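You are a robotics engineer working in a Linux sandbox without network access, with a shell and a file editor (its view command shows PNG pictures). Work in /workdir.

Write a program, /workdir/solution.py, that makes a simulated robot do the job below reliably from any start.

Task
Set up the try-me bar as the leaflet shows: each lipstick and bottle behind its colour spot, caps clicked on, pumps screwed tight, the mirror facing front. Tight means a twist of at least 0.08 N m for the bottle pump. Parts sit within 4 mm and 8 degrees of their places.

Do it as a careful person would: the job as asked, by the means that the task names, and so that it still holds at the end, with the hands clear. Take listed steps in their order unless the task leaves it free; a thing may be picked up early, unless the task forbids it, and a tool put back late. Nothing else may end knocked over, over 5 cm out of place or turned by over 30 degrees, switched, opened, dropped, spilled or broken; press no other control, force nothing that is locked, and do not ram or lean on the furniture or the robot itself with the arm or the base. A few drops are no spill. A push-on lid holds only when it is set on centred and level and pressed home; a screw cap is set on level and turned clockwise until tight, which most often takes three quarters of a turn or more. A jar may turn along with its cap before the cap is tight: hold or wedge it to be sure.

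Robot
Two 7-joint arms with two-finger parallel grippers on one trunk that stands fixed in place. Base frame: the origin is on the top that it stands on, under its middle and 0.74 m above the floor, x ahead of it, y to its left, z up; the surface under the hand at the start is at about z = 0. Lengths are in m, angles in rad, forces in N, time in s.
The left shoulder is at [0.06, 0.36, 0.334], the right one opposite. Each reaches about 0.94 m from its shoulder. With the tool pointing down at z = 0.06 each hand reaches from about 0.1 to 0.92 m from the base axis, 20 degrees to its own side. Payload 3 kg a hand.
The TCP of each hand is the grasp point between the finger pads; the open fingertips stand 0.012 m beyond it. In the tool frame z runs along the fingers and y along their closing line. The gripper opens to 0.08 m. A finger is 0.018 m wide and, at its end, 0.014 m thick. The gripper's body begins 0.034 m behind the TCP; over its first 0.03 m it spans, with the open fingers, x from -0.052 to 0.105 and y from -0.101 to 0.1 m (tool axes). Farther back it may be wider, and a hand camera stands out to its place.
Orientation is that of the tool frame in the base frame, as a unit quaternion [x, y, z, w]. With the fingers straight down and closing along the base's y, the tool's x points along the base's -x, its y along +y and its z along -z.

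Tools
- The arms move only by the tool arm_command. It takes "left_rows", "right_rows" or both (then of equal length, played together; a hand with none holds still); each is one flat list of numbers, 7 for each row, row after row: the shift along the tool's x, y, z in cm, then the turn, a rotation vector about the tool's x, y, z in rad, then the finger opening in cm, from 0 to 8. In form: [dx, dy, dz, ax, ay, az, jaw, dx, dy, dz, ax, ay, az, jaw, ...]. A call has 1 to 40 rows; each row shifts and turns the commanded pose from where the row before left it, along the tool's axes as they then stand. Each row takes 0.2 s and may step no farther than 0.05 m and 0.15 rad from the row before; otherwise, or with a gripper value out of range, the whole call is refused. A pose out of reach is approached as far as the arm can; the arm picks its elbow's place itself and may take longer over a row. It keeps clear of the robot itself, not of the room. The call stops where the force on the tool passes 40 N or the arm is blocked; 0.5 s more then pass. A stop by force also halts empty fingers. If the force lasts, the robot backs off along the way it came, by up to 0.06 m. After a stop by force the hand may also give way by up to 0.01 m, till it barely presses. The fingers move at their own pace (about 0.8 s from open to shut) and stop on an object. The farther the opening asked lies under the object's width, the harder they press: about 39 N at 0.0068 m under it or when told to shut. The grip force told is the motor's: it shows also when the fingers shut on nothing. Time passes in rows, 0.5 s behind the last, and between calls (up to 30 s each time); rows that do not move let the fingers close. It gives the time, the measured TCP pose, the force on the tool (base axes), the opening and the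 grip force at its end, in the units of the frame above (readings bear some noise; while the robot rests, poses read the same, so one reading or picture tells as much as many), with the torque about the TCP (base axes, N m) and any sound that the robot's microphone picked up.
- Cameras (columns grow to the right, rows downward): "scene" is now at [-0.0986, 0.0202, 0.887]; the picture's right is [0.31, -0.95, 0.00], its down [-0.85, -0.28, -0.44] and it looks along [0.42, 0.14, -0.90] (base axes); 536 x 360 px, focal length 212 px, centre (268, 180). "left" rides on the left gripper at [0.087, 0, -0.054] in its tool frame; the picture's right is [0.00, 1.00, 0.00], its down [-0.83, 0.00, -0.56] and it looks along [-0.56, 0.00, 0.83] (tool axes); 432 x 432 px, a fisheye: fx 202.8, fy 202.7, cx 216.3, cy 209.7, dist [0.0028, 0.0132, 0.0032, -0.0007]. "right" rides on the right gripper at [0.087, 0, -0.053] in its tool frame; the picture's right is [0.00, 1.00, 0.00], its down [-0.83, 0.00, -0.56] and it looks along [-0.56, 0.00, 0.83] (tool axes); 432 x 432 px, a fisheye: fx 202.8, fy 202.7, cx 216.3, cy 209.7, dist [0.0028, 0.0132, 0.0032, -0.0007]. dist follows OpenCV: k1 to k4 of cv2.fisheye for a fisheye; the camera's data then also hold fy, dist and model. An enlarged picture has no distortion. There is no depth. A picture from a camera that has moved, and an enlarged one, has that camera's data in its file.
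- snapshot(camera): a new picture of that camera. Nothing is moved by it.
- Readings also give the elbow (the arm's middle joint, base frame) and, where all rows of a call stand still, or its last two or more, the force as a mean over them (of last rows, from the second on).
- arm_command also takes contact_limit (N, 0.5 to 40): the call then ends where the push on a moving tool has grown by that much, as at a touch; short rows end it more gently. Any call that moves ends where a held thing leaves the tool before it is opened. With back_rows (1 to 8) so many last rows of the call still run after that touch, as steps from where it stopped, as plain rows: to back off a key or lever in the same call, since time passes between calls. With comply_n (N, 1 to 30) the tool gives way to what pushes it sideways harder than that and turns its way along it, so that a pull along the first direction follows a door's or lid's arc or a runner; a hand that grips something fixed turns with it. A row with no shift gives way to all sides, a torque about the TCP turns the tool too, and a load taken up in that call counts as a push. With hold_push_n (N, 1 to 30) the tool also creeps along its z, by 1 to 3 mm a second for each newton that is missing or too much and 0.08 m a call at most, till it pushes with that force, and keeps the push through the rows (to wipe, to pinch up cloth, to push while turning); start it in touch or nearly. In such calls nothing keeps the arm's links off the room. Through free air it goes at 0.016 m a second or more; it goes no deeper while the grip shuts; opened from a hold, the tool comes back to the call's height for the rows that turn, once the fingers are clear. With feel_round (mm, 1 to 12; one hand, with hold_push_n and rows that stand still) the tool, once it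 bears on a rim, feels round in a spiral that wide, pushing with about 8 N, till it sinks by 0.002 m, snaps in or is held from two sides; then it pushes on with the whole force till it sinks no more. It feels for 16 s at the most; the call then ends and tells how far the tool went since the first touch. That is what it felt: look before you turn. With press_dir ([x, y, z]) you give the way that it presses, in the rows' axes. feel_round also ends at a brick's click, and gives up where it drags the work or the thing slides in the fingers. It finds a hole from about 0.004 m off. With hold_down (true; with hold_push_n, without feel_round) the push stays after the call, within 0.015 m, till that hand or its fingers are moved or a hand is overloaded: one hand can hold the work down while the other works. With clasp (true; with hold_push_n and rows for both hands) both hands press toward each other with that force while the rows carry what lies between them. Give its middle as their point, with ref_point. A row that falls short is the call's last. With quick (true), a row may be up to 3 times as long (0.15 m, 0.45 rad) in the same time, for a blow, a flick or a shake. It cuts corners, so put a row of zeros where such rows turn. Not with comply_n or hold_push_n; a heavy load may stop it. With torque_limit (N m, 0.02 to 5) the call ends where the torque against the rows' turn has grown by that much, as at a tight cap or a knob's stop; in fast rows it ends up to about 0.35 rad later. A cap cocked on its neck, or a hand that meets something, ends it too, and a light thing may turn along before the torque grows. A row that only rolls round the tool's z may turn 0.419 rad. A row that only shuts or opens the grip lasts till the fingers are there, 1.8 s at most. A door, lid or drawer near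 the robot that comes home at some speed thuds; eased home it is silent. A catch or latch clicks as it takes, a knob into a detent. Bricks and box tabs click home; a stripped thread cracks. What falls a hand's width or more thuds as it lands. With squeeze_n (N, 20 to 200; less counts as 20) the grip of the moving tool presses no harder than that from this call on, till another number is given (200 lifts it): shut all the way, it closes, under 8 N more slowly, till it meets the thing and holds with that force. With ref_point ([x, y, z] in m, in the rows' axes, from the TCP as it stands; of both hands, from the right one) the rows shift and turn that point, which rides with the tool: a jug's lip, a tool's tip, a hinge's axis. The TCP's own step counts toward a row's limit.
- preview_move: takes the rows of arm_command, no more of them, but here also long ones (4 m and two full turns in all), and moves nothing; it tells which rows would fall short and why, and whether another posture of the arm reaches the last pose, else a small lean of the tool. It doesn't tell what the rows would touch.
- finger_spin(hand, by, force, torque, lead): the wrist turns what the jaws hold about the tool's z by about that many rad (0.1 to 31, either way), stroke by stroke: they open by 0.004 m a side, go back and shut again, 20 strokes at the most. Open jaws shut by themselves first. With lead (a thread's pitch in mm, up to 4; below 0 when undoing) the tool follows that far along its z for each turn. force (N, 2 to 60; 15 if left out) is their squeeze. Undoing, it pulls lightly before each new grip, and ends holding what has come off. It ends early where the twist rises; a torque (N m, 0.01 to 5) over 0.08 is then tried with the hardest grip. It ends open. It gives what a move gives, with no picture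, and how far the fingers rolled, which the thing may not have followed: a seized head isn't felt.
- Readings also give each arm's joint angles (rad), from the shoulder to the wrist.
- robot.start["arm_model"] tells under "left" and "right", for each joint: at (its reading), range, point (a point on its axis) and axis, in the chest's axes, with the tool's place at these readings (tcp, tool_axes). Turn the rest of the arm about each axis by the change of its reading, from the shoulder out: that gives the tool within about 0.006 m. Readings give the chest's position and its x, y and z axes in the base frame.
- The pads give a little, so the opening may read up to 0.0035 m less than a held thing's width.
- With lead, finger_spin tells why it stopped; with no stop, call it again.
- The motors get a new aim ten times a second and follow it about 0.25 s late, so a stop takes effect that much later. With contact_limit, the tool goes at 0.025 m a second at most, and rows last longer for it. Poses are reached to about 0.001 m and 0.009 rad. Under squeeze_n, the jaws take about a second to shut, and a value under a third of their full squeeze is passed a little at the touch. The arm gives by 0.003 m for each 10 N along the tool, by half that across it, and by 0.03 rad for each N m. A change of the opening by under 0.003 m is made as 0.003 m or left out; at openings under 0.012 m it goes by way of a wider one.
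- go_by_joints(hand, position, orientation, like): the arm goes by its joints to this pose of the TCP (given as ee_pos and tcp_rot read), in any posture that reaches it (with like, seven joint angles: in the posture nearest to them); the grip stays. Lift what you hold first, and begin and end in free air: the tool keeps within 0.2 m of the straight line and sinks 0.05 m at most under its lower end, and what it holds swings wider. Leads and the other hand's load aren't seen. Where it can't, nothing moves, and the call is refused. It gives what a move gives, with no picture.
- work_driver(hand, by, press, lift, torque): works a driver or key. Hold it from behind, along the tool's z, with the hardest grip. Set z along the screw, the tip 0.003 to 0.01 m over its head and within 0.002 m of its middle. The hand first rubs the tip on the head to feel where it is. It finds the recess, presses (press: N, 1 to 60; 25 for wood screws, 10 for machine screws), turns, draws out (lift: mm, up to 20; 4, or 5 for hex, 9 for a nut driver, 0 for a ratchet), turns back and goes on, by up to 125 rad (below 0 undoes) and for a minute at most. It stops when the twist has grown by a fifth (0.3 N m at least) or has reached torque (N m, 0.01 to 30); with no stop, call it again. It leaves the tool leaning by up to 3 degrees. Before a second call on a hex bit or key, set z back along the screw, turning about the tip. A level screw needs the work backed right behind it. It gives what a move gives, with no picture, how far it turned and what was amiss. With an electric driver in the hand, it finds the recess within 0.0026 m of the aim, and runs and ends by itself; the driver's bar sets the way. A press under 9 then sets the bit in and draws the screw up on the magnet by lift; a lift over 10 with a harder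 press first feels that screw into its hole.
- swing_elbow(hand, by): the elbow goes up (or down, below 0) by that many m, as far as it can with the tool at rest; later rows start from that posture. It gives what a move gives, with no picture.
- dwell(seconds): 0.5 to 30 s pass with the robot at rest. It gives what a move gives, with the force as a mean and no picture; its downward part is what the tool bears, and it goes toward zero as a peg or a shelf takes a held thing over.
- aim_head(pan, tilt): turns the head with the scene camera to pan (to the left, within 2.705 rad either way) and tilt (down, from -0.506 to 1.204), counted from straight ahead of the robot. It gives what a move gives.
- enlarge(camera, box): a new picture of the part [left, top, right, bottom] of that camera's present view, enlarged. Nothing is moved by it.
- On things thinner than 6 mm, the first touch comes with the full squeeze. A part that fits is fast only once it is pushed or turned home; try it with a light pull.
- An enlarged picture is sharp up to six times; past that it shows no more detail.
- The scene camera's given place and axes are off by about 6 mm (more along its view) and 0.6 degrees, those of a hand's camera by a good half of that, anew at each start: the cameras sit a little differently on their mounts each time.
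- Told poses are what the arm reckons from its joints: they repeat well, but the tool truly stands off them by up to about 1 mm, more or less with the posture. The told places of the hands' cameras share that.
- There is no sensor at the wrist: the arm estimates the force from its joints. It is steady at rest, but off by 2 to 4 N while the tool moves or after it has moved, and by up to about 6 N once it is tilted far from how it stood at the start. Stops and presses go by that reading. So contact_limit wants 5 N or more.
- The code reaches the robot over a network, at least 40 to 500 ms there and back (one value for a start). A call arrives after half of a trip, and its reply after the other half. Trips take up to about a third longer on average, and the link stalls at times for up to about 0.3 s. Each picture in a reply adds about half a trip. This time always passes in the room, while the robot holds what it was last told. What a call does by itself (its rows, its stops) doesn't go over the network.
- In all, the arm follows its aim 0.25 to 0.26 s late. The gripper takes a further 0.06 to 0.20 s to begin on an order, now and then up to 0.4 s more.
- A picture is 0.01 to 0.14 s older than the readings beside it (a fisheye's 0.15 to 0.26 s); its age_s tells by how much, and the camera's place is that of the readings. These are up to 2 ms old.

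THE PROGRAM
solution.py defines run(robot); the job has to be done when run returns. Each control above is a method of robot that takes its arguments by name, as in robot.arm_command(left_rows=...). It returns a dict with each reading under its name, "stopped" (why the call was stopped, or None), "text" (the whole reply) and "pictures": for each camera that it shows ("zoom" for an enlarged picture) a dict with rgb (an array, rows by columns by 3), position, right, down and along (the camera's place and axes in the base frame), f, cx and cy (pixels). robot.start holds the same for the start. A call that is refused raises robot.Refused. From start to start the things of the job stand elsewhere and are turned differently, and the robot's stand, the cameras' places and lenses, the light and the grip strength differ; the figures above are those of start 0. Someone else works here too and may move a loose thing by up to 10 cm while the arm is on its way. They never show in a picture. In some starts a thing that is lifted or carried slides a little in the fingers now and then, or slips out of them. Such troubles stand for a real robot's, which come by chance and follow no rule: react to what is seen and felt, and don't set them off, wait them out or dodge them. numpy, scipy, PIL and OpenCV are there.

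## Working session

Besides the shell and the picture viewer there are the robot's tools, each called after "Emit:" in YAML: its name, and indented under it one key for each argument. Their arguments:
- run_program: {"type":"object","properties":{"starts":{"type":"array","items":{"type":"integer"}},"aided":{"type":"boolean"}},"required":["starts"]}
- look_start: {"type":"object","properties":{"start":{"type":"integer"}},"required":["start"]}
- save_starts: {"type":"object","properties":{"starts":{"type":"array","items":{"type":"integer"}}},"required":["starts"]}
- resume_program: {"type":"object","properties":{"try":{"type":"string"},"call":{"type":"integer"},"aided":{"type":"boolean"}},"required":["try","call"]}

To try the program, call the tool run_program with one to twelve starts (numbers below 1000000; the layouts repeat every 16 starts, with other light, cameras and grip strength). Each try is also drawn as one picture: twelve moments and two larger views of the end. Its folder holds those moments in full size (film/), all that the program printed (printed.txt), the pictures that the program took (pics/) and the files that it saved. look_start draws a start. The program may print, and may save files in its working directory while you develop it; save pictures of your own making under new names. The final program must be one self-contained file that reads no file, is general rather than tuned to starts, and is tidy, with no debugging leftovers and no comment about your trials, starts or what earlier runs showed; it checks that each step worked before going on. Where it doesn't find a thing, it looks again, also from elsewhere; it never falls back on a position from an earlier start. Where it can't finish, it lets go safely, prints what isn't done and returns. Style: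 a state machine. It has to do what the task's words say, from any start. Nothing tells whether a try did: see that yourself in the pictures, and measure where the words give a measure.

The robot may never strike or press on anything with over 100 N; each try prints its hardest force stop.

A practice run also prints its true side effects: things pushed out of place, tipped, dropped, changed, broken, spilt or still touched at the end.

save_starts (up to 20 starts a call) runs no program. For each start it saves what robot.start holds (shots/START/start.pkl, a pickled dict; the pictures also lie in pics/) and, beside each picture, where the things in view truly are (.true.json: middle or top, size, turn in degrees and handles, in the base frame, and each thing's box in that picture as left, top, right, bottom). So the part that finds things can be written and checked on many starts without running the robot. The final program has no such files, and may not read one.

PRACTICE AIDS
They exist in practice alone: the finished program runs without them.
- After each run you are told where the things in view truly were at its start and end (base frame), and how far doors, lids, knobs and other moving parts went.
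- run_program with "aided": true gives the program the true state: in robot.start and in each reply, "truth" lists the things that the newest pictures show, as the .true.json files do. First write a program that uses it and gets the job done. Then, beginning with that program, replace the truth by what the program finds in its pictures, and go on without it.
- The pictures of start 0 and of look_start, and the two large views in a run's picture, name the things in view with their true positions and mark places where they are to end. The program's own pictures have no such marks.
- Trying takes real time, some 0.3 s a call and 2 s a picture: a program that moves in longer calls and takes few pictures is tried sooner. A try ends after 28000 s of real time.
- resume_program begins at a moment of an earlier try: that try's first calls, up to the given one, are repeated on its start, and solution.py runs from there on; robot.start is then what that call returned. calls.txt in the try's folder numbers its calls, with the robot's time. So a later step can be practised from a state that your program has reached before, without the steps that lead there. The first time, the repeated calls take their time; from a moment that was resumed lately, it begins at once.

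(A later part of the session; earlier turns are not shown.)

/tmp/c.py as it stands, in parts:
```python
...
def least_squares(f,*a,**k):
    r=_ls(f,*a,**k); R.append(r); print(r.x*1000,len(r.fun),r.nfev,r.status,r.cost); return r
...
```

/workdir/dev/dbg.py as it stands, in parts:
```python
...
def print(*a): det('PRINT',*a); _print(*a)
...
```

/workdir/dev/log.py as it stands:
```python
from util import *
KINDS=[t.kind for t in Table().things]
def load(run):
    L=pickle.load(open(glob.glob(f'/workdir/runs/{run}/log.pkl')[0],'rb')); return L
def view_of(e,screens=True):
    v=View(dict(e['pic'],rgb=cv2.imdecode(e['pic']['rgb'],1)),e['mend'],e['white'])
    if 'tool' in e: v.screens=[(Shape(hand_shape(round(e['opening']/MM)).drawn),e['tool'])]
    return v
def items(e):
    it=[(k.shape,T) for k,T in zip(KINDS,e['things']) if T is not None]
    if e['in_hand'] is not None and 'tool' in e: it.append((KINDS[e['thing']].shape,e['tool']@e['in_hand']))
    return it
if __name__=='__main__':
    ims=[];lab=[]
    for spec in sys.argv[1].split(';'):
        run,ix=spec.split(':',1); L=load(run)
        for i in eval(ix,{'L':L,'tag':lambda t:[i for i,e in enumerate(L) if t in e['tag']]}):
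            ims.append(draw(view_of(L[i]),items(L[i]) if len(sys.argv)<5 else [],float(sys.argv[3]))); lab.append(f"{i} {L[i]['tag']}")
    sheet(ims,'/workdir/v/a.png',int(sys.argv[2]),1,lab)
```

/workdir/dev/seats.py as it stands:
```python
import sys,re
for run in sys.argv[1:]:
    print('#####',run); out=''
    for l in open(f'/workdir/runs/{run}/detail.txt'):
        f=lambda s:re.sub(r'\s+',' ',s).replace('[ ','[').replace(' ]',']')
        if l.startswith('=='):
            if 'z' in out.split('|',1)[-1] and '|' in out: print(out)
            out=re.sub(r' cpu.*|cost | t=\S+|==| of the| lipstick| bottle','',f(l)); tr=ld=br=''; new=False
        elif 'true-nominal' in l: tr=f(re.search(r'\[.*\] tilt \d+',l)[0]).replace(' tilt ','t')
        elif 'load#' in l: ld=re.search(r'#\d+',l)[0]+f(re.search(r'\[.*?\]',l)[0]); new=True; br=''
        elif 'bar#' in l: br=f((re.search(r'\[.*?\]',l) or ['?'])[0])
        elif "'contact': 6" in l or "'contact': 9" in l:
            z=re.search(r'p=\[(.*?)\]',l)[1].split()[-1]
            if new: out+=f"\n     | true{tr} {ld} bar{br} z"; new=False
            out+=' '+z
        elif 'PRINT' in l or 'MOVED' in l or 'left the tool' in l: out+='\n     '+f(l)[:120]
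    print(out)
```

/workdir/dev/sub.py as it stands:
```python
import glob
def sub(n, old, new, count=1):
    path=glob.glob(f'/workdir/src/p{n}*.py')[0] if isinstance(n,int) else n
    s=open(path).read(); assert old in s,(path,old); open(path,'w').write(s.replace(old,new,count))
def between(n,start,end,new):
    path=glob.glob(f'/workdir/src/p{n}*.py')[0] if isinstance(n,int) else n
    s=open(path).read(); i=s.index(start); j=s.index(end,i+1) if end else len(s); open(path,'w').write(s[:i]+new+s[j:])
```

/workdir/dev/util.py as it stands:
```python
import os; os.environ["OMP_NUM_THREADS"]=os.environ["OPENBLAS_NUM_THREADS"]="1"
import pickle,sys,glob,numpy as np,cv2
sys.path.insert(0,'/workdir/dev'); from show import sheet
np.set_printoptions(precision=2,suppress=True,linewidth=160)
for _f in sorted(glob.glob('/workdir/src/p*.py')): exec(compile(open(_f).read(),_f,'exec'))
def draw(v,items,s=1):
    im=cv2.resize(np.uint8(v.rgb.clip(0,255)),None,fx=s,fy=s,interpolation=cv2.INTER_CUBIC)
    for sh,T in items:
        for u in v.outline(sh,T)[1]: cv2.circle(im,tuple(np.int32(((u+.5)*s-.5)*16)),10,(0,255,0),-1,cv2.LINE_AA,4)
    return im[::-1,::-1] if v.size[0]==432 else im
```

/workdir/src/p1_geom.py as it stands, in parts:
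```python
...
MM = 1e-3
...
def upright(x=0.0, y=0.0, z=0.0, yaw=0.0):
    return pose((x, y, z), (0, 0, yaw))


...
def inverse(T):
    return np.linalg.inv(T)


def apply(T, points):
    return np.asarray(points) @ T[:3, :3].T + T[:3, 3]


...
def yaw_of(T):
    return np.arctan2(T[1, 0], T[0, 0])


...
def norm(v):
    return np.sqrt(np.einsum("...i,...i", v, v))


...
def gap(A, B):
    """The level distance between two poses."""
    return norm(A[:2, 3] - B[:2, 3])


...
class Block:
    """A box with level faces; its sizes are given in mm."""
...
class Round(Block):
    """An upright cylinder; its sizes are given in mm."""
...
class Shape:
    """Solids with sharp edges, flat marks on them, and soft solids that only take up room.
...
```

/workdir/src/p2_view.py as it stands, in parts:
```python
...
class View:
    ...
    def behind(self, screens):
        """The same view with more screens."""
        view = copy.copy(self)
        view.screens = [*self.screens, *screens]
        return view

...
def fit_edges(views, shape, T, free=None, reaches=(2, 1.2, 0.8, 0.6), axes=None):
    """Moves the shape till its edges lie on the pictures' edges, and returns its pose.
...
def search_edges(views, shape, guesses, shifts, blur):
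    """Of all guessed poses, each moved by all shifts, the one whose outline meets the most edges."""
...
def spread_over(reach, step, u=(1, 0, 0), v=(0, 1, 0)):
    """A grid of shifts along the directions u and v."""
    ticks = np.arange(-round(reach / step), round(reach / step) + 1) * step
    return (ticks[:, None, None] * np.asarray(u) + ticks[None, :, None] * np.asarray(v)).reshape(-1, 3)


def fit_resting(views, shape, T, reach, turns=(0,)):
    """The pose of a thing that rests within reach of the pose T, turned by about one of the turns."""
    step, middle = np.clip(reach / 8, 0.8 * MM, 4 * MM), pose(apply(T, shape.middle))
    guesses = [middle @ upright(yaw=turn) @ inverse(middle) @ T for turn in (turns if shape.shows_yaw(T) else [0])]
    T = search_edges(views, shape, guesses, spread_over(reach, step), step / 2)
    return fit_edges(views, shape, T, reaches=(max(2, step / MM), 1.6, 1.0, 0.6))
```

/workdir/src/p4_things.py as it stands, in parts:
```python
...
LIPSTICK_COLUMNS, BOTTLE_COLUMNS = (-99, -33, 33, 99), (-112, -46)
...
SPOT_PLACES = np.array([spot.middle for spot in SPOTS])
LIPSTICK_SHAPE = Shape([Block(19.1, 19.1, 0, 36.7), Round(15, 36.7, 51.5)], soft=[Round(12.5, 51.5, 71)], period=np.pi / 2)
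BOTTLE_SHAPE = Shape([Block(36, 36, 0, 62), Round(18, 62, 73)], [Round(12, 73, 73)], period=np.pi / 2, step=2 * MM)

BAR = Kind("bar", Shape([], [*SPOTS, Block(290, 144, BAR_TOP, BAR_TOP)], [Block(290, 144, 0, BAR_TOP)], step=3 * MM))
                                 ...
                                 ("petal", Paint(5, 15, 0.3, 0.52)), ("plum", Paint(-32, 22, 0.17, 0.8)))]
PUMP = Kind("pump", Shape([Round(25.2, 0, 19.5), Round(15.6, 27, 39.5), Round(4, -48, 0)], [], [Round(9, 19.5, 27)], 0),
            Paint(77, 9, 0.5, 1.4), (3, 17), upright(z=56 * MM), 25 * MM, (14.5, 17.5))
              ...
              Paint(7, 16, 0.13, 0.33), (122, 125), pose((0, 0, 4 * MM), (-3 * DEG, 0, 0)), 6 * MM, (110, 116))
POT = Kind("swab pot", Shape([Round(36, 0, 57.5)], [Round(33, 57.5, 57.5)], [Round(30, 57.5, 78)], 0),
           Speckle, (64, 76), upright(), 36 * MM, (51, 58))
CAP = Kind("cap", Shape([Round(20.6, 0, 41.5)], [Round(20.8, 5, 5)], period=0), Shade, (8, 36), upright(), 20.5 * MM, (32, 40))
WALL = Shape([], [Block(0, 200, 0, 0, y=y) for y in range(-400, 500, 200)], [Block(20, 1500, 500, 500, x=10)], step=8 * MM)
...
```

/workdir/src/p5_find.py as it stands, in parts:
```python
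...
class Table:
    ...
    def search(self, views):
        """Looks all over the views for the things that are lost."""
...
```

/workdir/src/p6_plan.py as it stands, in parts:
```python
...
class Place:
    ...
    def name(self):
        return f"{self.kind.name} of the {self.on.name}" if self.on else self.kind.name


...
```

View /workdir/v/a.png

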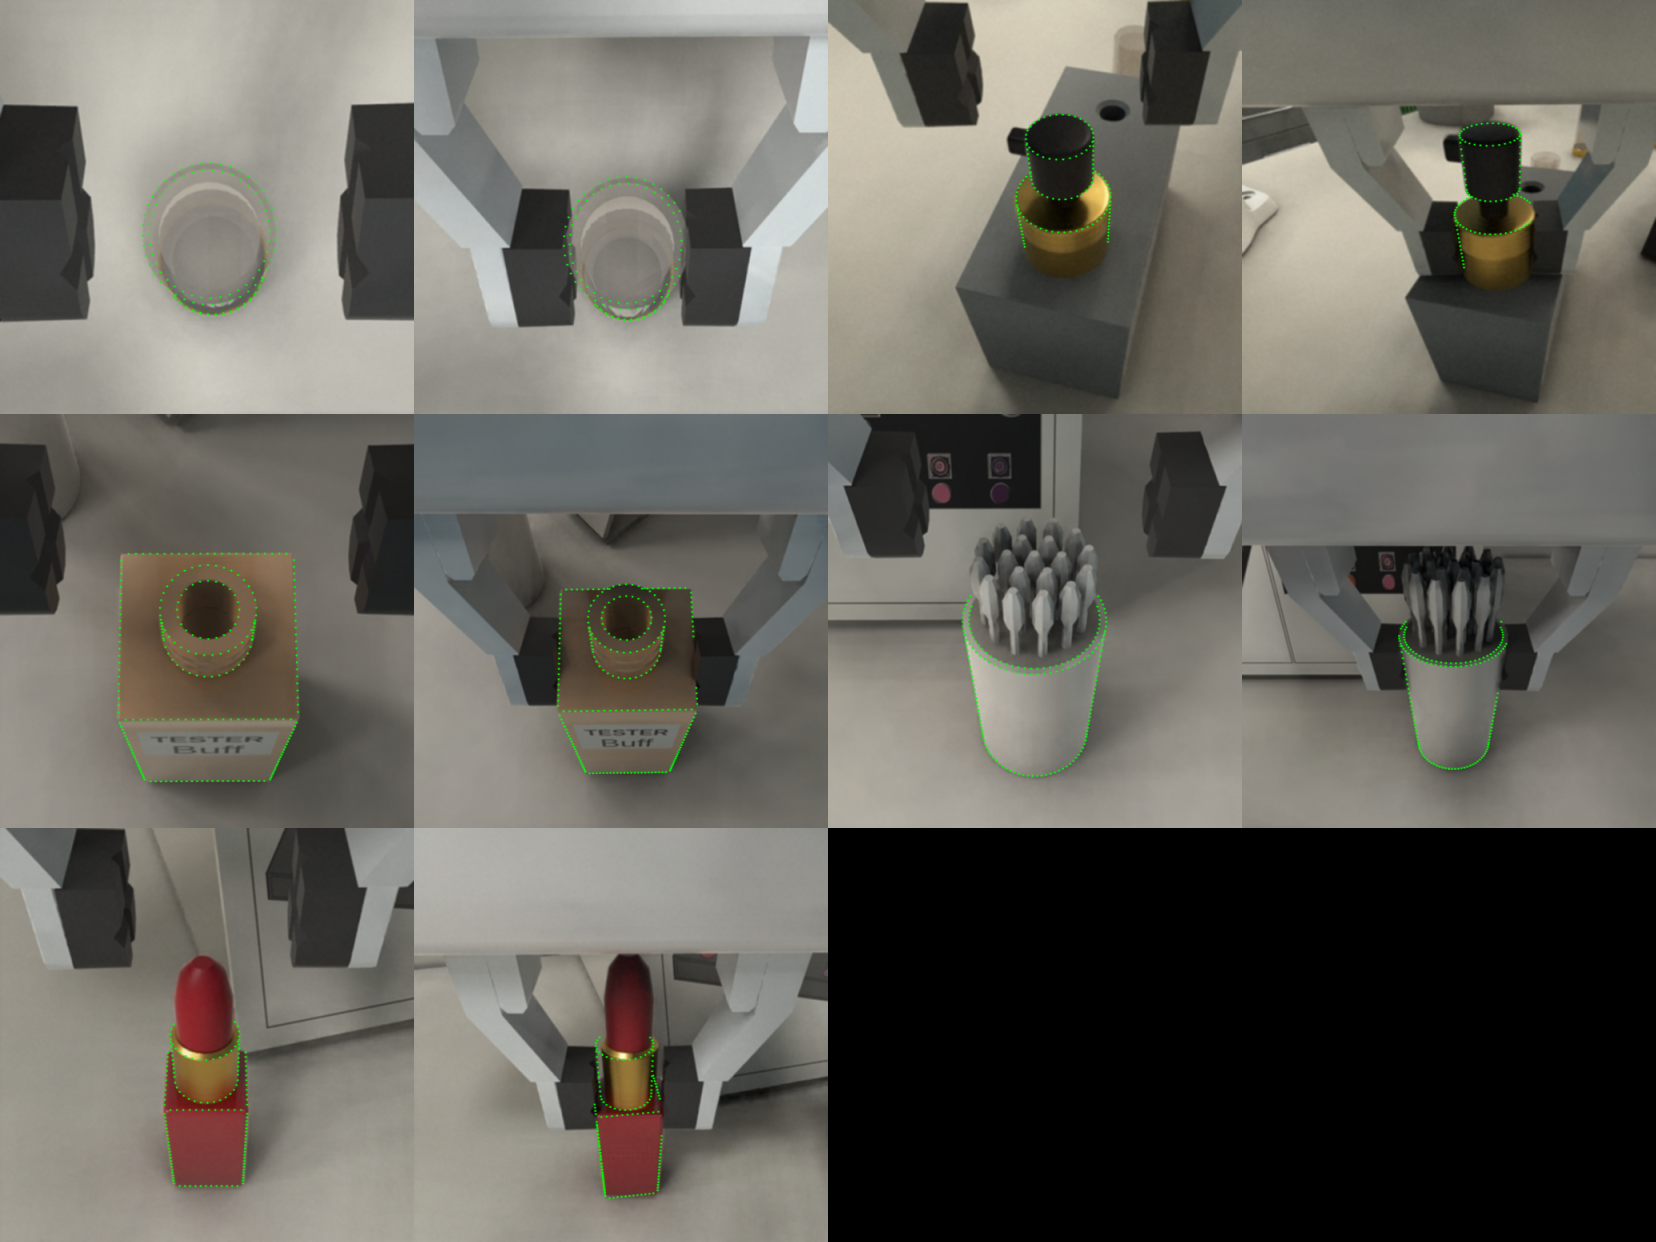

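```bash
cd /workdir && python3 dev/seats.py 018_start1 018_start5 018_start7 018_start9 | python3 -c "
import sys,re
last=''
for l in sys.stdin:
    m=re.search(r'true\[(.*?)\]t(\d+)',l)
    if '->' in l: last=l
    elif m:
        v=[float(x) for x in m[1].split()]
        if max(map(abs,v))>2.5 or int(m[2])>1: print(last+l,end=''); last=''
    elif 'go down' not in l and 'measure_load' not in l: print(l,end='')
"; grep -n -B3 -A12 "left the tool" runs/018_start5/detail.txt | cut -c1-200 | head -50; grep -h MOVED runs/018*/detail.txt | grep -v measure_load
```

```text
##### 018_start1
      MOVED ruby tester lipstick [0.4 0.37 0.04] tilt 0 from [array([0.38, 0.36, 0.04]), array([0.4 , 0.37, 0.04])] seen at i
 plum->plum left 17.0 h41 tilt36 at [260. 360.]
     | true[-0.6 0.1 -2.7]t2 #155[-6. 0. 6.7] bar[-0.2 -0.4 -0.6] z 71.7 61.3
     PRINT The try-me bar is set up. 
##### 018_start5
 coral->None left 23.8 h41 tilt36 at [216. 281.]
     | true[-2.3 0.1 -1.7]t2 #103[-0.3 0.4 0.2] bar z 43.1
      MOVED coral tester lipstick [0.29 0.55 0.04] tilt 0 from [array([0.22, 0.28, 0.04]), array([0.29, 0.55, 0.04])] seen at
     PRINT choose: the petal lipstick is not in sight, or not in reach 
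     PRINT choose: the petal lipstick is not in sight, or not in reach 
     PRINT choose: the petal lipstick is not in sight, or not in reach 
      t=1424.6 r {} p=[177.2 65.7 135.7] F=[-0.5, -2.3, 1.2] o=0.0/24.5 stopped in row 21 (right hand): the held thing left t
     PRINT carry: the right arm did not get there (stopped in row 21 (right hand): the held thing left the tool; the commande
      MOVED lipstick cap [0.18 0.07 0.01] tilt 90 from seen at approach 179 
     PRINT Not done: petal lipstick, cap of the petal lipstick 
##### 018_start7
 pump->pump pecan right 14.0 h17 tilt24 at [306. -385.]
     | true[-0.4 -0.6 -0.2]t4 #57[-0.9 -0.5 0.5] bar[-0.2 -0.2 -0.1] z 96.5
     PRINT inspect: the mirror is off its place 
 cap->cap plum right 9.2 h32 tilt12 at [314. -225.]
     | true[-3. -0.4 0.1]t0 #200[-0.3 -0.3 -0.4] bar[-0.5 0.1 -0.8] z 99.7 99.6
     | true[-3.3 -0.5 0.1]t0 #204[-0. -0.3 -0.2] bar[-0.6 0. -0.8] z 98.9 99.
     | true[-2.6 -0.2 0.6]t1 #211[0.2 0.5 -0.6] bar z 31.8
     PRINT reach: the right arm did not get there (out of reach) 
     PRINT Not done: cap of the plum lipstick 
##### 018_start9
     PRINT choose: the pump is not in sight, or not in reach 
     PRINT choose: the pump is not in sight, or not in reach 
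     PRINT choose: the pump is not in sight, or not in reach 
     PRINT Not done: pump of the buff bottle, pump of the pecan bottle 
216-    t=1415.4 r {'contact': 6} p=[291.7 -33.3 115.9] F=[-2.2, -1.9, 2.9] o=20.7/33.4 TOUCH 
217-    t=1418.5 r {'contact': 9} p=[290.9 -33.  100.4] F=[-1.9, -2.6, 4.0] o=20.7/33.2 TOUCH 
218-PRINT seat: the cap does not go down into its place
219:    t=1424.6 r {} p=[177.2  65.7 135.7] F=[-0.5, -2.3, 1.2] o=0.0/24.5 stopped in row 21 (right hand): the held thing left the tool; the commanded pose is now the measured one ['heard: thud']
220:PRINT carry: the right arm did not get there (stopped in row 21 (right hand): the held thing left the tool; the commanded pose is now the measured one)
221-survey t=1518.1 wall 0.685 bar[324  63] lea[484  54] pec[367 105] buf[374 171] rub[307 164] cor[299  99] pet[441 160] plu[287 -31] pum[ 190 -176] pum[374 172] pum[368 106] mir[370  26] mir[462 357
222-== t=1534.1 cap->cap of the plum lipstick right cost 6.5 h32 tilt0 at [169. 222.] cpu 3.4
223-  MOVED lipstick cap [0.18 0.07 0.01] tilt 90 from  seen at approach 179
224-  close#180 reach share 0.66 [ 1.  -0.1 -0. ][-0.  0. -0.]
225-    t=1551.6 r {'contact': 8} p=[170.1 220.7  30.7] F=[1.2, -2.4, 4.9] o=30.0/0.1  
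226-  close#181 grip share 0.61 [2.8 0.4 0. ][0. 0. 0.]
227-      true-nominal (cam,y,up) [-0.4  0.3  0.2] tilt 1 nominal tilt 0.4
228-  load#182 share 0.47 [ 2.4  0.8 -0.3][ 0. -0. -0.]
229-  bar#183 share 0.89 [-0.6  0.1 -1. ][0.  0.  0.1]
230-      true-nominal (cam,y,up) [ 0.3 -0.3  0.3] tilt 0 nominal tilt 0.2
231-  load#184 share 0.46 [ 2.3  1.  -2.4][ 0. -0. -0.]
232-  bar#185 share 0.89 [-0.5 -0.  -1.2][0.  0.  0.1]
  MOVED lipstick cap [0.28 0.2  0.02] tilt 0 from  seen at reach/look_closely 147
  MOVED ruby tester lipstick [0.4  0.37 0.04] tilt 0 from [array([0.38, 0.36, 0.04]), array([0.4 , 0.37, 0.04])] seen at inspect/look_closely 149
  MOVED lipstick cap [0.1  0.13 0.02] tilt 0 from  seen at reach/look_closely 167
  MOVED coral tester lipstick [0.29 0.55 0.04] tilt 0 from [array([0.22, 0.28, 0.04]), array([0.29, 0.55, 0.04])] seen at grip/look_closely 107
  MOVED lipstick cap [0.18 0.07 0.01] tilt 90 from  seen at approach 179
```

```bash
cd /workdir && sed -n 186,219p runs/018_start5/detail.txt | cut -c1-150; grep -n -A14 "plum lipstick->" runs/018_start1/detail.txt | cut -c1-150;  grep -n -A12 "measure_load 201" runs/018_start0/detail.txt | cut -c1-200; grep -h "heard" runs/018*/detail.txt | grep -v snap | cut -c1-100; python3 dev/log.py "018_start5:[i for i,e in enumerate(L) if 1360<e['t']<1420 and 'bar' not in e['tag']][:5];018_start0:[200,201,202]" 4 0.9 x
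```

```text
PRINT choose: the petal lipstick is not in sight, or not in reach
survey t=1255.8 wall 0.685 bar[324  63] lea[484  54] pec[367 105] buf[374 171] rub[307 164] cor[299  99] pet[441 160] plu[287 -31] pum[ 190 -176] pum[
PRINT choose: the petal lipstick is not in sight, or not in reach
survey t=1335.1 wall 0.685 bar[324  63] lea[484  54] pec[367 105] buf[374 171] rub[307 164] cor[299  99] pet[441 160] plu[287 -31] pum[ 190 -176] pum[
== t=1351.6 cap->cap of the plum lipstick right cost 6.2 h32 tilt0 at [158.  82.] cpu 5.3
  close#152 reach share 0.67 [ 1.1  0.3 -0. ][ 0. -0. -0.]
    t=1370.3 r {'contact': 8} p=[158.4  81.5  30.2] F=[-0.8, -2.0, 3.0] o=29.3/0.0  
  close#153 grip share 0.60 [1.5 0.5 0. ][0. 0. 0.]
      true-nominal (cam,y,up) [-1.1 -0.   0.4] tilt 1 nominal tilt 0.4
  load#154 share 0.50 [ 1.6  1.1 -0.2][ 0.  0. -0.]
  bar#155 share 0.89 [-0.6  0.  -1.1][0. 0. 0.]
      true-nominal (cam,y,up) [-1.1  0.5 -0.4] tilt 1 nominal tilt 0.4
  load#156 share 0.49 [ 1.8  0.7 -1.5][ 0.  0. -0.]
  bar#157 share 0.89 [-0.4  0.1 -1. ][0.  0.  0.1]
    t=1393.8 r {'contact': 6} p=[290.2 -32.5 100.3] F=[0.3, -1.8, 3.4] o=20.7/33.3 TOUCH 
    t=1395.2 r {'contact': 9} p=[289.9 -32.3 100. ] F=[-1.6, -3.4, 2.4] o=20.7/32.8 TOUCH 
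      true-nominal (cam,y,up) [-0.9 -0.3 -0.3] tilt 0 nominal tilt 0.2
  load#158 share 0.52 [ 2.1  0.9 -1.8][ 0.  0. -0.]
  bar#159 share 0.89 [-0.5  0.  -1. ][0.  0.  0.1]
      true-nominal (cam,y,up) [-0.1 -0.2  0. ] tilt 0 nominal tilt 0.2
  load#160 share 0.52 [ 2.6  1.3 -2. ][-0.  0.  0.]
  bar#161 share 0.89 [-0.8 -0.2 -1.1][0.  0.  0.1]
    t=1404.6 r {'contact': 6} p=[288.6 -33.1  99.5] F=[-2.2, -0.1, 2.2] o=20.7/32.9 TOUCH 
    t=1405.9 r {'contact': 9} p=[288.3 -32.1  99.5] F=[-0.4, -1.1, 3.1] o=20.7/33.4 TOUCH 
      true-nominal (cam,y,up) [-0.4  0.  -0.1] tilt 0 nominal tilt 0.2
  load#162 share 0.50 [ 2.6  1.1 -4. ][-0.  0.  0.]
  bar#163 share 0.89 [-0.7  0.1 -0.8][0.  0.  0.1]
      true-nominal (cam,y,up) [-0.4 -0.3 -0.2] tilt 0 nominal tilt 0.2
  load#164 share 0.51 [ 2.9  1.2 -2.3][0. 0. 0.]
  bar#165 share 0.89 [-0.7 -0.2 -1. ][0.  0.  0.1]
    t=1415.4 r {'contact': 6} p=[291.7 -33.3 115.9] F=[-2.2, -1.9, 2.9] o=20.7/33.4 TOUCH 
    t=1418.5 r {'contact': 9} p=[290.9 -33.  100.4] F=[-1.9, -2.6, 4.0] o=20.7/33.2 TOUCH 
PRINT seat: the cap does not go down into its place
    t=1424.6 r {} p=[177.2  65.7 135.7] F=[-0.5, -2.3, 1.2] o=0.0/24.5 stopped in row 21 (right hand): the held thing left the tool; the commanded pos
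251:== t=1512.5 plum lipstick->plum lipstick left cost 17.0 h41 tilt36 at [260. 360.] cpu 0.5
252-  close#151 reach share 0.89 [0.8 0.4 0.6][-0.9  0.   1.3]
253-    t=1532.9 l {'contact': 8} p=[259.5 361.3  39.5] F=[0.8, 3.5, -0.8] o=29.2/0.0  
254-  close#152 grip share 0.77 [-0.2 -0.4 -0.2][ 1.7  0.  -2.3]
255-      true-nominal (cam,y,up) [-1.2 -0.1 -2.5] tilt 2 nominal tilt 0.2
256-  load#153 share 0.47 [-5.2 -0.4  6. ][ 0. -0.  0.]
257-  bar#154 share 0.80 [-0.4 -0.3 -0.4][ 0.   0.  -0.1]
258-      true-nominal (cam,y,up) [-0.6  0.1 -2.7] tilt 2 nominal tilt 0.3
259-  load#155 share 0.54 [-6.   0.   6.7][ 0. -0. -0.]
260-  bar#156 share 0.80 [-0.2 -0.4 -0.6][ 0.   0.  -0.1]
261-    t=1566.8 l {'contact': 6} p=[349.7  -3.8  71.7] F=[-3.2, 3.5, -0.1] o=19.1/37.6 TOUCH 
262-    t=1569.0 l {'contact': 9} p=[350.2  -4.2  61.3] F=[-4.3, 3.1, 0.9] o=19.1/37.8  
263-  close#157 inspect share 0.75 [0.3 0.3 0.2][-1.5 -0.   2.1]
264-  PREVIEW right hand would fall short: row 10, 11, 12, 13, 14, 15, 16, 17 (row 10: the arm would meet the other arm; short by 0.017 m and 0.0 rad;
265-  UNREACHABLE right [0.56 1.3  1.16] rows 17
305:  MOVED lipstick cap [ 0.25 -0.03  0.03] tilt 0 from  seen at seat/measure_load 201
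306-      true-nominal (cam,y,up) [-2.6  0.3 -0.2] tilt 0 nominal tilt 0.2
307-  load#201 share 0.76 [1.4 0.4 0. ][ 0.  0. -0.]
308-    t=1813.7 l {'contact': 6} p=[247.7 -29.   32.8] F=[-0.8, 0.4, -0.3] o=20.0/39.4 TOUCH 
309-  close#202 inspect share 0.08 LOST
310-PRINT inspect: the cap is not where it should be
311-    t=1838.3 l {} p=[476.5 229.3 309.8] F=[-2.2, 0.3, 0.5] o=29.9/0.1  ['heard: thud']
312-survey t=1897.6 wall 0.736 bar[368  36] lea[492 126] pec[411  79] buf[417 145] rub[351 138] cor[344  72] pet[337   6] plu[332 -58] pum[ 203 -180] pum[417 145] pum[412  79] mir[416  -4] mir[411 469
313-PRINT choose: the cap is not in sight, or not in reach
314-survey t=1983.7 wall 0.736 bar[368  36] lea[492 126] pec[411  79] buf[417 145] rub[351 138] cor[344  72] pet[337   6] plu[332 -58] pum[ 203 -180] pum[417 145] pum[412  79] mir[416  -4] mir[411 469
315-PRINT choose: the cap is not in sight, or not in reach
316-survey t=2073.6 wall 0.736 bar[368  36] lea[492 126] pec[411  79] buf[417 145] rub[351 138] cor[344  72] pet[337   6] plu[332 -58] pum[ 203 -180] pum[417 145] pum[412  79] mir[416  -4] mir[411 469
317-PRINT choose: the cap is not in sight, or not in reach
    t=1838.3 l {} p=[476.5 229.3 309.8] F=[-2.2, 0.3, 0.5] o=29.9/0.1  ['heard: thud']
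    t=1424.6 r {} p=[177.2  65.7 135.7] F=[-0.5, -2.3, 1.2] o=0.0/24.5 stopped in row 21 (right hand
```

View /workdir/v/a.png

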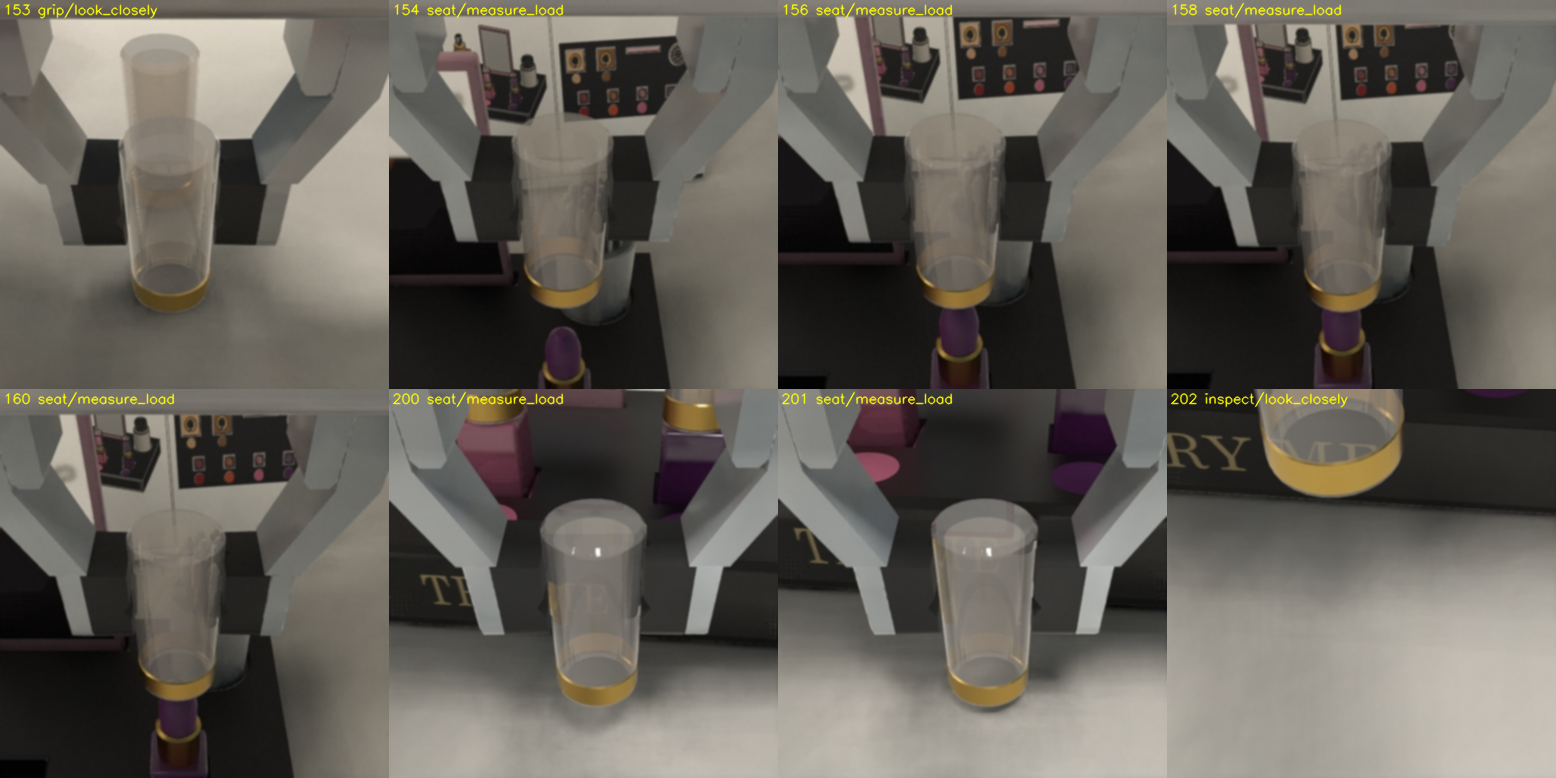

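```bash
cd /workdir && grep -n "'contact': 6" runs/018_start8/detail.txt | cut -c1-110 | sed -n '1,5p'; head -3 runs/018_start8/calls.txt; grep -n "'contact': 6" runs/018_start5/detail.txt | cut -c1-110 | grep 1393; grep -E "1393\.8" runs/018_start5/calls.txt | cut -c1-200; python3 - <<'E'
import re
t=[re.search(r't=(\S+)',l)[1] for l in open('/workdir/runs/018_start8/detail.txt') if "'contact': 6" in l][:5]
for l in open('/workdir/runs/018_start8/calls.txt'):
    if any(x in l[:30] for x in t): print(l[:120].rstrip())
E
```

```text
12:    t=242.6 r {'contact': 6} p=[428.8  68.6  83.8] F=[-2.0, -1.0, 1.0] o=35.8/36.8 TOUCH 
20:    t=257.7 r {'contact': 6} p=[427.9  68.2  64.9] F=[0.2, -0.2, 2.1] o=35.8/36.9 TOUCH 
32:    t=322.4 l {'contact': 6} p=[424.8 133.5  73.8] F=[-0.5, -1.8, -0.8] o=35.5/36.8 TOUCH 
44:    t=385.0 l {'contact': 6} p=[425.  132.7  97.6] F=[-0.7, -0.8, -0.9] o=24.7/37.3 TOUCH 
52:    t=405.3 l {'contact': 6} p=[423.7 133.2  97.4] F=[0.1, -0.7, -0.8] o=24.7/37.5 TOUCH 
1 1.3 s aim_head
2 1.5 s snapshot
3 1.8 s snapshot
200:    t=1393.8 r {'contact': 6} p=[290.2 -32.5 100.3] F=[0.3, -1.8, 3.4] o=20.7/33.3 TOUCH 
756 1393.8 s arm_command
122 242.6 s arm_command
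137 257.7 s arm_command
180 322.4 s arm_command
221 385.0 s arm_command
239 405.3 s arm_command
```

```bash
cd /workdir && cat > solution.py <<'E'
import numpy as np
def run(robot):
    r=robot.start; h='left' if r['left_gripper_force']>5 else 'right'
    def say(r): print(r['t'],np.round(np.array(r[h+'_ee_pos'])*1000,1),r[h+'_tcp_rot'],r[h+'_force'],r[h+'_opening'],r[h+'_gripper_force'],r['stopped'],[l for l in r['text'].split('\n') if not l.startswith(('t:','left','right','chest','head','stopped','truth'))],[(t['name'],t['centre'],t['tilt']) for t in r.get('truth',[]) if np.hypot(*(np.array(t['centre'])-r[h+'_ee_pos'])[:2])<.03 or t['name']=='try-me bar'])
    say(r)
    r=robot.arm_command(**{h+'_rows':[0]*7*2},hold_push_n=8,feel_round=4,press_dir=[0,0,1]); say(r); print([k for k in r if not k.startswith(('left','right'))], list(r['pictures']))
    say(robot.dwell(seconds=.5))
    say(robot.arm_command(**{h+'_rows':[0,0,.2,0,0,0,0]*6},contact_limit=14))
    say(dict(r,**robot.snapshot(camera=h)))
E
```

```text
(no output)
```

Emit:
resume_program:
  try: "018_start8"
  call: 221
  aided: true

```text
start 8: the program ran to its end; ended at 405 s after 4 calls; force stops 0; side effects: tb pump0 is still touched; picture: runs/019_start8/film.png
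truly, at the start (base frame, m): try-me bar middle [0.391, 0.019, 0.016], turned -87.0 degrees; ruby tester lipstick middle [0.435, 0.333, 0.035], turned -43.0 degrees; coral tester lipstick middle [0.339, 0.219, 0.035], turned -108.0 degrees; petal tester lipstick middle [0.446, 0.216, 0.035], turned -60.0 degrees; plum tester lipstick middle [0.247, 0.215, 0.035], turned -66.0 degrees; buff tester bottle middle [0.407, -0.254, 0.037], turned -88.0 degrees; pecan tester bottle middle [0.41, -0.195, 0.037], turned -61.0 degrees; tester mirror middle [0.307, 0.444, 0.067], turned -68.0 degrees; swab pot middle [0.506, -0.217, 0.039], turned 93.0 degrees; bottle pump middle [0.283, -0.199, 0.052], turned -64.0 degrees; bottle pump middle [0.311, -0.257, 0.052], turned -64.0 degrees; try-me bar leaflet middle [0.606, 0.051, 0.133], turned -87.0 degrees; broad security case middle [0.445, -0.39, 0.038], turned -86.0 degrees; mirror rest middle [0.304, 0.443, 0.011], turned -68.0 degrees; slim security case middle [0.445, -0.495, 0.046], turned -98.0 degrees; pump holder middle [0.297, -0.228, 0.028], turned -64.0 degrees
truly, at the end (base frame, m): try-me bar middle [0.391, 0.019, 0.016], turned -87.0 degrees; ruby tester lipstick middle [0.435, 0.333, 0.035], turned -43.0 degrees; coral tester lipstick middle [0.339, 0.219, 0.035], turned -108.0 degrees; petal tester lipstick middle [0.446, 0.216, 0.035], turned -60.0 degrees; plum tester lipstick middle [0.247, 0.215, 0.035], turned -66.0 degrees; buff tester bottle middle [0.423, 0.133, 0.047], turned -87.0 degrees; pecan tester bottle middle [0.428, 0.068, 0.047], turned -177.0 degrees; tester mirror middle [0.307, 0.444, 0.067], turned -68.0 degrees; swab pot middle [0.506, -0.217, 0.039], turned 93.0 degrees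; lipstick cap middle [0.246, 0.064, 0.021], turned -1.0 degrees; bottle pump middle [0.426, 0.131, 0.079], turned 175.0 degrees; bottle pump middle [0.311, -0.257, 0.052], turned -64.0 degrees; try-me bar leaflet middle [0.606, 0.051, 0.133], turned -87.0 degrees; mirror rest middle [0.304, 0.443, 0.011], turned -68.0 degrees; pump holder middle [0.297, -0.228, 0.028], turned -64.0 degrees
385.0 [425.1 132.6  97.5] [-0.03, 1.0, -0.002, -0.003] [-0.7, -0.8, -0.9] 0.0247 37.4 stopped in row 28 (left hand): the force on the tool changed by as much as was asked; the commanded pose now lies on the row's line, as far along as the tool got [] [('try-me bar', [0.391, 0.019, 0.016], 0), ('buff tester bottle', [0.424, 0.134, 0.047], 0), ('bottle pump', [0.427, 0.133, 0.079], 0)]
402.1 [425.1 131.3  97. ] [-0.032, 0.999, -0.001, -0.001] [-0.6, 0.2, 9.6] 0.0245 36.8 None ['the left tool went since the first touch: [-0.0002, -0.0013, -0.0005]'] [('try-me bar', [0.391, 0.019, 0.016], 0), ('buff tester bottle', [0.423, 0.133, 0.046], 0), ('bottle pump', [0.426, 0.131, 0.079], 5)]
['stopped', 'text', 't', 'the left tool went since the first touch', 'chest position', 'chest axes', 'head pan, tilt', 'truth', 'pictures'] []
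403.4 [425.2 131.2  97. ] [-0.032, 0.999, -0.002, -0.001] [-0.5, -1.2, 7.7] 0.0245 36.2 None [] [('try-me bar', [0.391, 0.019, 0.016], 0), ('buff tester bottle', [0.423, 0.133, 0.047], 0), ('bottle pump', [0.426, 0.131, 0.079], 5)]
405.0 [425.3 130.9  96.8] [-0.033, 0.999, 0.0, -0.001] [-0.8, 2.1, 1.3] 0.0247 36.8 stopped in row 4 (left hand): the force on the tool changed by as much as was asked; the commanded pose now lies on the row's line, as far along as the tool got [] [('try-me bar', [0.391, 0.019, 0.016], 0), ('buff tester bottle', [0.423, 0.133, 0.047], 0), ('bottle pump', [0.426, 0.131, 0.079], 6)]
402.1 [425.1 131.3  97. ] [-0.032, 0.999, -0.001, -0.001] [-0.6, 0.2, 9.6] 0.0245 36.8 None ['taken'] [('try-me bar', [0.391, 0.019, 0.016], 0), ('buff tester bottle', [0.424, 0.133, 0.047], 0), ('bottle pump', [0.426, 0.131, 0.079], 6)]
```

Emit:
resume_program:
  try: "018_start5"
  call: 756
  aided: true

```text
start 5: the program ran to its end; ended at 1406 s after 4 calls; force stops 0; side effects: tb cap2 is still touched; picture: runs/020_start5/film.png
truly, at the start (base frame, m): try-me bar middle [0.325, 0.063, 0.016], turned -95.0 degrees; ruby tester lipstick middle [0.363, 0.247, 0.035], turned -75.0 degrees; coral tester lipstick middle [0.217, 0.28, 0.035], turned -103.0 degrees; petal tester lipstick middle [0.443, 0.16, 0.035], turned -85.0 degrees; plum tester lipstick middle [0.292, 0.387, 0.035], turned -81.0 degrees; buff tester bottle middle [0.326, -0.249, 0.037], turned -112.0 degrees; pecan tester bottle middle [0.292, -0.184, 0.037], turned -55.0 degrees; tester mirror middle [0.467, 0.358, 0.067], turned -76.0 degrees; swab pot middle [0.404, -0.149, 0.039], turned 164.0 degrees; lipstick cap middle [0.17, 0.221, 0.021],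 turned 7.0 degrees; lipstick cap middle [0.196, 0.171, 0.021], turned 125.0 degrees; lipstick cap middle [0.158, 0.082, 0.021], turned 72.0 degrees; bottle pump middle [0.171, -0.152, 0.052], turned -53.0 degrees; bottle pump middle [0.209, -0.203, 0.052], turned -53.0 degrees; try-me bar leaflet middle [0.581, 0.058, 0.133], turned -87.0 degrees; mirror rest middle [0.464, 0.357, 0.011], turned -76.0 degrees
truly, at the end (base frame, m): try-me bar middle [0.325, 0.063, 0.016], turned -95.0 degrees; ruby tester lipstick middle [0.306, 0.164, 0.051], turned -4.0 degrees; coral tester lipstick middle [0.299, 0.099, 0.051], turned -5.0 degrees; petal tester lipstick middle [0.443, 0.16, 0.035], turned -85.0 degrees; plum tester lipstick middle [0.288, -0.034, 0.052], turned 85.0 degrees; buff tester bottle middle [0.375, 0.171, 0.047], turned -94.0 degrees; pecan tester bottle middle [0.369, 0.105, 0.047], turned 86.0 degrees; tester mirror middle [0.373, 0.023, 0.073], turned -95.0 degrees; swab pot middle [0.354, -0.053, 0.051], turned 159.0 degrees; lipstick cap middle [0.17, 0.221, 0.021], turned 7.0 degrees; lipstick cap middle [0.196, 0.171, 0.021], turned 125.0 degrees; lipstick cap middle [0.288, -0.034, 0.074], turned -98.0 degrees; bottle pump middle [0.375, 0.171, 0.068], turned 26.0 degrees; bottle pump middle [0.369, 0.105, 0.068], turned 167.0 degrees; pump holder middle [0.19, -0.178, 0.028], turned -53.0 degrees; try-me bar leaflet middle [0.581, 0.058, 0.133], turned -87.0 degrees
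1393.8 [290.  -32.6 100.5] [0.048, 0.999, -0.003, 0.0] [0.3, -1.8, 3.4] 0.0207 33.3 stopped in row 13 (right hand): the force on the tool changed by as much as was asked; the commanded pose now lies on the row's line, as far along as the tool got [] [('try-me bar', [0.325, 0.063, 0.016], 0), ('plum tester lipstick', [0.288, -0.033, 0.051], 1), ('lipstick cap', [0.291, -0.033, 0.089], 0)]
1403.1 [286.7 -34.2  85.1] [0.047, 0.999, -0.001, 0.001] [-1.4, -0.4, 3.0] 0.0207 32.6 stopped in row 2 (right hand): it sank and bears again, or is held from two sides; the commanded pose is now the measured one ['the right tool went since the first touch: [-0.0032, -0.0016, -0.0148]'] [('try-me bar', [0.325, 0.063, 0.016], 0), ('plum tester lipstick', [0.287, -0.034, 0.051], 0), ('lipstick cap', [0.287, -0.034, 0.074], 0)]
['stopped', 'text', 't', 'the right tool went since the first touch', 'chest position', 'chest axes', 'head pan, tilt', 'stopped in row 2 (right hand)', 'truth', 'pictures'] []
1404.2 [286.7 -34.2  85.2] [0.047, 0.999, -0.001, 0.001] [-1.5, -0.1, 1.8] 0.0207 33.3 None [] [('try-me bar', [0.325, 0.063, 0.016], 0), ('plum tester lipstick', [0.287, -0.034, 0.051], 0), ('lipstick cap', [0.287, -0.034, 0.074], 0)]
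1405.8 [287.3 -33.8  84.5] [0.047, 0.999, -0.001, 0.001] [1.7, -2.4, 0.9] 0.0207 32.7 stopped in row 4 (right hand): the force on the tool changed by as much as was asked; the commanded pose now lies on the row's line, as far along as the tool got ['heard: snap'] [('try-me bar', [0.325, 0.063, 0.016], 0), ('plum tester lipstick', [0.288, -0.034, 0.052], 0), ('lipstick cap', [0.288, -0.034, 0.073], 0)]
1403.1 [286.7 -34.2  85.1] [0.047, 0.999, -0.001, 0.001] [-1.4, -0.4, 3.0] 0.0207 32.6 None ['taken'] [('try-me bar', [0.325, 0.063, 0.016], 0), ('plum tester lipstick', [0.288, -0.034, 0.052], 0), ('lipstick cap', [0.288, -0.034, 0.073], 0)]
```

```bash
cd /workdir/dev && python3 - <<'E'
from sub import *
sub(4,'Shape([Block(19.1, 19.1, 0, 36.7), Round(15, 36.7, 51.5)], soft=[Round(12.5, 51.5, 71)]','Shape([Block(19.1, 19.1, 0, 35.8), Round(15, 35.8, 50.6)], soft=[Round(12.5, 50.6, 71)]')
sub(4,'Shape([Block(36, 36, 0, 62), Round(18, 62, 73)], [Round(12, 73, 73)]','Shape([Block(36, 36, 0, 61.2), Round(18, 61.2, 72.3)], [Round(11.7, 72.3, 72.3)]')
sub(4,'Round(25.2, 0, 19.5), Round(15.6, 27, 39.5), Round(4, -48, 0)], [], [Round(9, 19.5, 27)]','Round(24.7, 0, 19.5), Round(15.4, 26.3, 39), Round(4, -48, 0)], [], [Round(9, 19.5, 26.3)]')
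sub(4,'Shape([Round(36, 0, 57.5)], [Round(33, 57.5, 57.5)], [Round(30, 57.5, 78)], 0)','Shape([Round(36.2, 1, 57.6)], [Round(33, 57.6, 57.6)], [Round(30, 57.6, 78)], 0)')
sub(4,'Shape([Round(20.6, 0, 41.5)], [Round(20.8, 5, 5)], period=0)','Shape([Round(20.9, 0, 41)], [Round(21, 5.8, 5.8)], period=0)')
E
cat > rel.py <<'E'
from log import *
import dims2
LS=dims2.LS
POCK=[(x,-28,.051) for x in LIPSTICK_COLUMNS]+[(x,40,.047) for x in BOTTLE_COLUMNS]+[(112,40,.051),(36,52,.073)]
def true_bar(L):
    bar=L[-1]['things'][0]; P=[];Q=[]
    for e in L:
        for t in e.get('truth',[]):
            for x,y,z in POCK+[(0,0,.016)]:
                p=np.array([x*MM,y*MM,z])
                if norm(apply(bar,p)-t['centre'])<.004 and (tuple(p),tuple(t['centre'])) not in P: P.append((tuple(p),tuple(t['centre'])))
    P=np.array(P); return bar@upright(*np.insert(least_squares(lambda x:(apply(bar@upright(x[0],x[1],0,x[2]),P[:,0])-P[:,1])[:,:2].ravel()*1000,[0,0,0]).x,2,0))
def others(e,*but): return [(k.shape,T) for j,(k,T) in enumerate(zip(KINDS,e['things'])) if T is not None and j not in but]
def cases():
    for r,L in LS.items():
        tb=true_bar(L); n=0
        for i,e in enumerate(L):
            if e['tag']=='reach/look_closely': reach=e
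            if e['tag']=='grip/look_closely': g=e; n=0
            if e['tag']=='seat/measure_load' and L[i+1]['tag']=='seat/measure_bar':
                n+=1
                if n<=2: yield r,i,n,reach,g,e,L[i+1],tb
def target(e,tb):
    k=KINDS[e['thing']]; bar=e['things'][0]
    if k in(CAP,PUMP):
        j=min((j for j in range(2,8) if e['things'][j] is not None),key=lambda j:gap(e['things'][j],e['goal']))
        t=min((t for t in e['truth'] if t['name'].endswith('lipstick' if k is CAP else 'bottle')),key=lambda t:norm(np.array(t['centre'][:2])-e['goal'][:2,3]))
        return j,np.array(t['centre'])
    return 0,(tb@inverse(bar)@e['goal'])[:3,3]
if __name__=='__main__':
  R={}
  for r,i,n,reach,g,e,b,tb in cases():
    k=KINDS[e['thing']]; sh=k.shape; ax=upright(yaw=yaw_of(e['tool']))
    v=view_of(g).behind(others(g,g['thing'])); T=g['things'][g['thing']]
    T=fit_edges([v],sh,search_edges([v],sh,[T],spread_over(.004,.0008),.0004),(1,1,0,0,0,0))
    ih=inverse(e['hold']); ih[:3,3]=(inverse(g['tool'])@T)[:3,3]; T0=e['tool']@ih
    v=view_of(e); T1=fit_edges([v],sh,T0,(1,1,0,0,0,0),(1.2,.8,.6))
    j,tt=target(e,tb); vb=view_of(b); bar=b['things'][0]
    S=[(sh,T0)]; vv=vb.behind(others(b,0)+S); B1=fit_resting([vv],BAR.shape,bar,.005); B2=fit_edges([vv],BAR.shape,B1,(1,1,1,0,0,1))
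    G=[(B@inverse(bar)@e['goal'])[:3,3] for B in(B1,B2)]
    G.append(fit_resting([vb.behind(others(b,j)+S)],KINDS[j].shape,b['things'][j],.004)[:3,3] if j else G[0])
    c=np.array(e['true']['centre'])
    if abs(c[2]-apply(T0,sh.middle)[2])>.002: continue
    f=lambda p:(p@ax[:3,:3])[:2]*1000
    R.setdefault((k.name.split()[-1],n),[]).append(np.concatenate([f((a[:3,3]-gg)-(c-tt)) for a in(T0,T1) for gg in G]))
  for k in sorted(R):
    A=np.array(R[k]); print(k,len(A),'\n  x mean',A.mean(0)[::2],'sd',A.std(0)[::2],'\n  y mean',A.mean(0)[1::2],'sd',A.std(0)[1::2])
E
time python3 rel.py
```

```text
('bottle', 1) 12 
  x mean [-0.53 -0.51 -0.53 -0.71 -0.7  -0.71] sd [0.58 0.57 0.58 0.49 0.49 0.49] 
  y mean [0.4  0.46 0.4  0.21 0.27 0.21] sd [0.7  0.75 0.7  0.25 0.25 0.25]
('bottle', 2) 12 
  x mean [-0.49 -0.47 -0.49 -0.52 -0.5  -0.52] sd [0.58 0.57 0.58 0.49 0.5  0.49] 
  y mean [0.39 0.46 0.39 0.11 0.18 0.11] sd [0.57 0.62 0.57 0.35 0.39 0.35]
('cap', 1) 32 
  x mean [-0.07  0.08 -0.03  0.29  0.45  0.34] sd [0.9  0.88 0.81 0.74 0.72 0.72] 
  y mean [-0.24 -0.3  -0.26 -0.08 -0.14 -0.11] sd [0.7  0.69 0.64 0.67 0.68 0.54]
('cap', 2) 32 
  x mean [-0.01  0.14  0.03  0.3   0.45  0.34] sd [0.93 0.92 0.85 0.61 0.6  0.66] 
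  y mean [-0.22 -0.29 -0.24 -0.07 -0.13 -0.09] sd [0.64 0.61 0.61 0.62 0.62 0.57]
('lipstick', 1) 24 
  x mean [-0.12 -0.02 -0.12  0.21  0.32  0.21] sd [0.75 0.74 0.75 0.52 0.52 0.52] 
  y mean [0.04 0.03 0.04 0.13 0.12 0.13] sd [0.77 0.79 0.77 0.6  0.61 0.6 ]
('lipstick', 2) 24 
  x mean [-0.03  0.09 -0.03  0.21  0.32  0.21] sd [0.67 0.66 0.67 0.59 0.57 0.59] 
  y mean [0.03 0.1  0.03 0.12 0.18 0.12] sd [0.77 0.77 0.77 0.64 0.62 0.64]
('mirror', 1) 6 
  x mean [1.24 1.32 1.24 1.35 1.44 1.35] sd [1.21 1.15 1.21 0.82 0.8  0.82] 
  y mean [0.38 0.05 0.38 0.41 0.08 0.41] sd [0.59 0.63 0.59 0.5  0.52 0.5 ]
('mirror', 2) 6 
  x mean [1.39 1.48 1.39 1.64 1.73 1.64] sd [1.39 1.34 1.39 1.19 1.19 1.19] 
  y mean [0.47 0.16 0.47 0.45 0.15 0.45] sd [0.73 0.78 0.73 0.49 0.53 0.49]
('pot', 1) 6 
  x mean [-0.22 -0.49 -0.22 -0.09 -0.36 -0.09] sd [0.37 0.34 0.37 0.58 0.54 0.58] 
  y mean [0.78 0.57 0.78 0.44 0.24 0.44] sd [0.52 0.54 0.52 0.16 0.21 0.16]
('pot', 2) 6 
  x mean [-0.29 -0.47 -0.29 -0.28 -0.46 -0.28] sd [0.82 0.73 0.82 0.57 0.51 0.57] 
  y mean [0.66 0.49 0.66 0.52 0.35 0.52] sd [0.5  0.48 0.5  0.27 0.29 0.27]
('pump', 1) 14 
  x mean [-0.02 -0.04  0.07  0.25  0.23  0.34] sd [0.84 0.84 0.72 0.66 0.66 0.57] 
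  y mean [-0.2  -0.21  0.14 -0.29 -0.3   0.05] sd [0.7  0.68 0.68 0.5  0.52 0.45]
('pump', 2) 13 
  x mean [-0.01 -0.04  0.08  0.19  0.17  0.29] sd [0.89 0.89 0.86 0.56 0.55 0.5 ] 
  y mean [-0.12 -0.15  0.19 -0.27 -0.29  0.05] sd [0.52 0.5  0.56 0.34 0.36 0.36]
real	0m24.770s
user	0m23.993s
sys	0m0.578s
```

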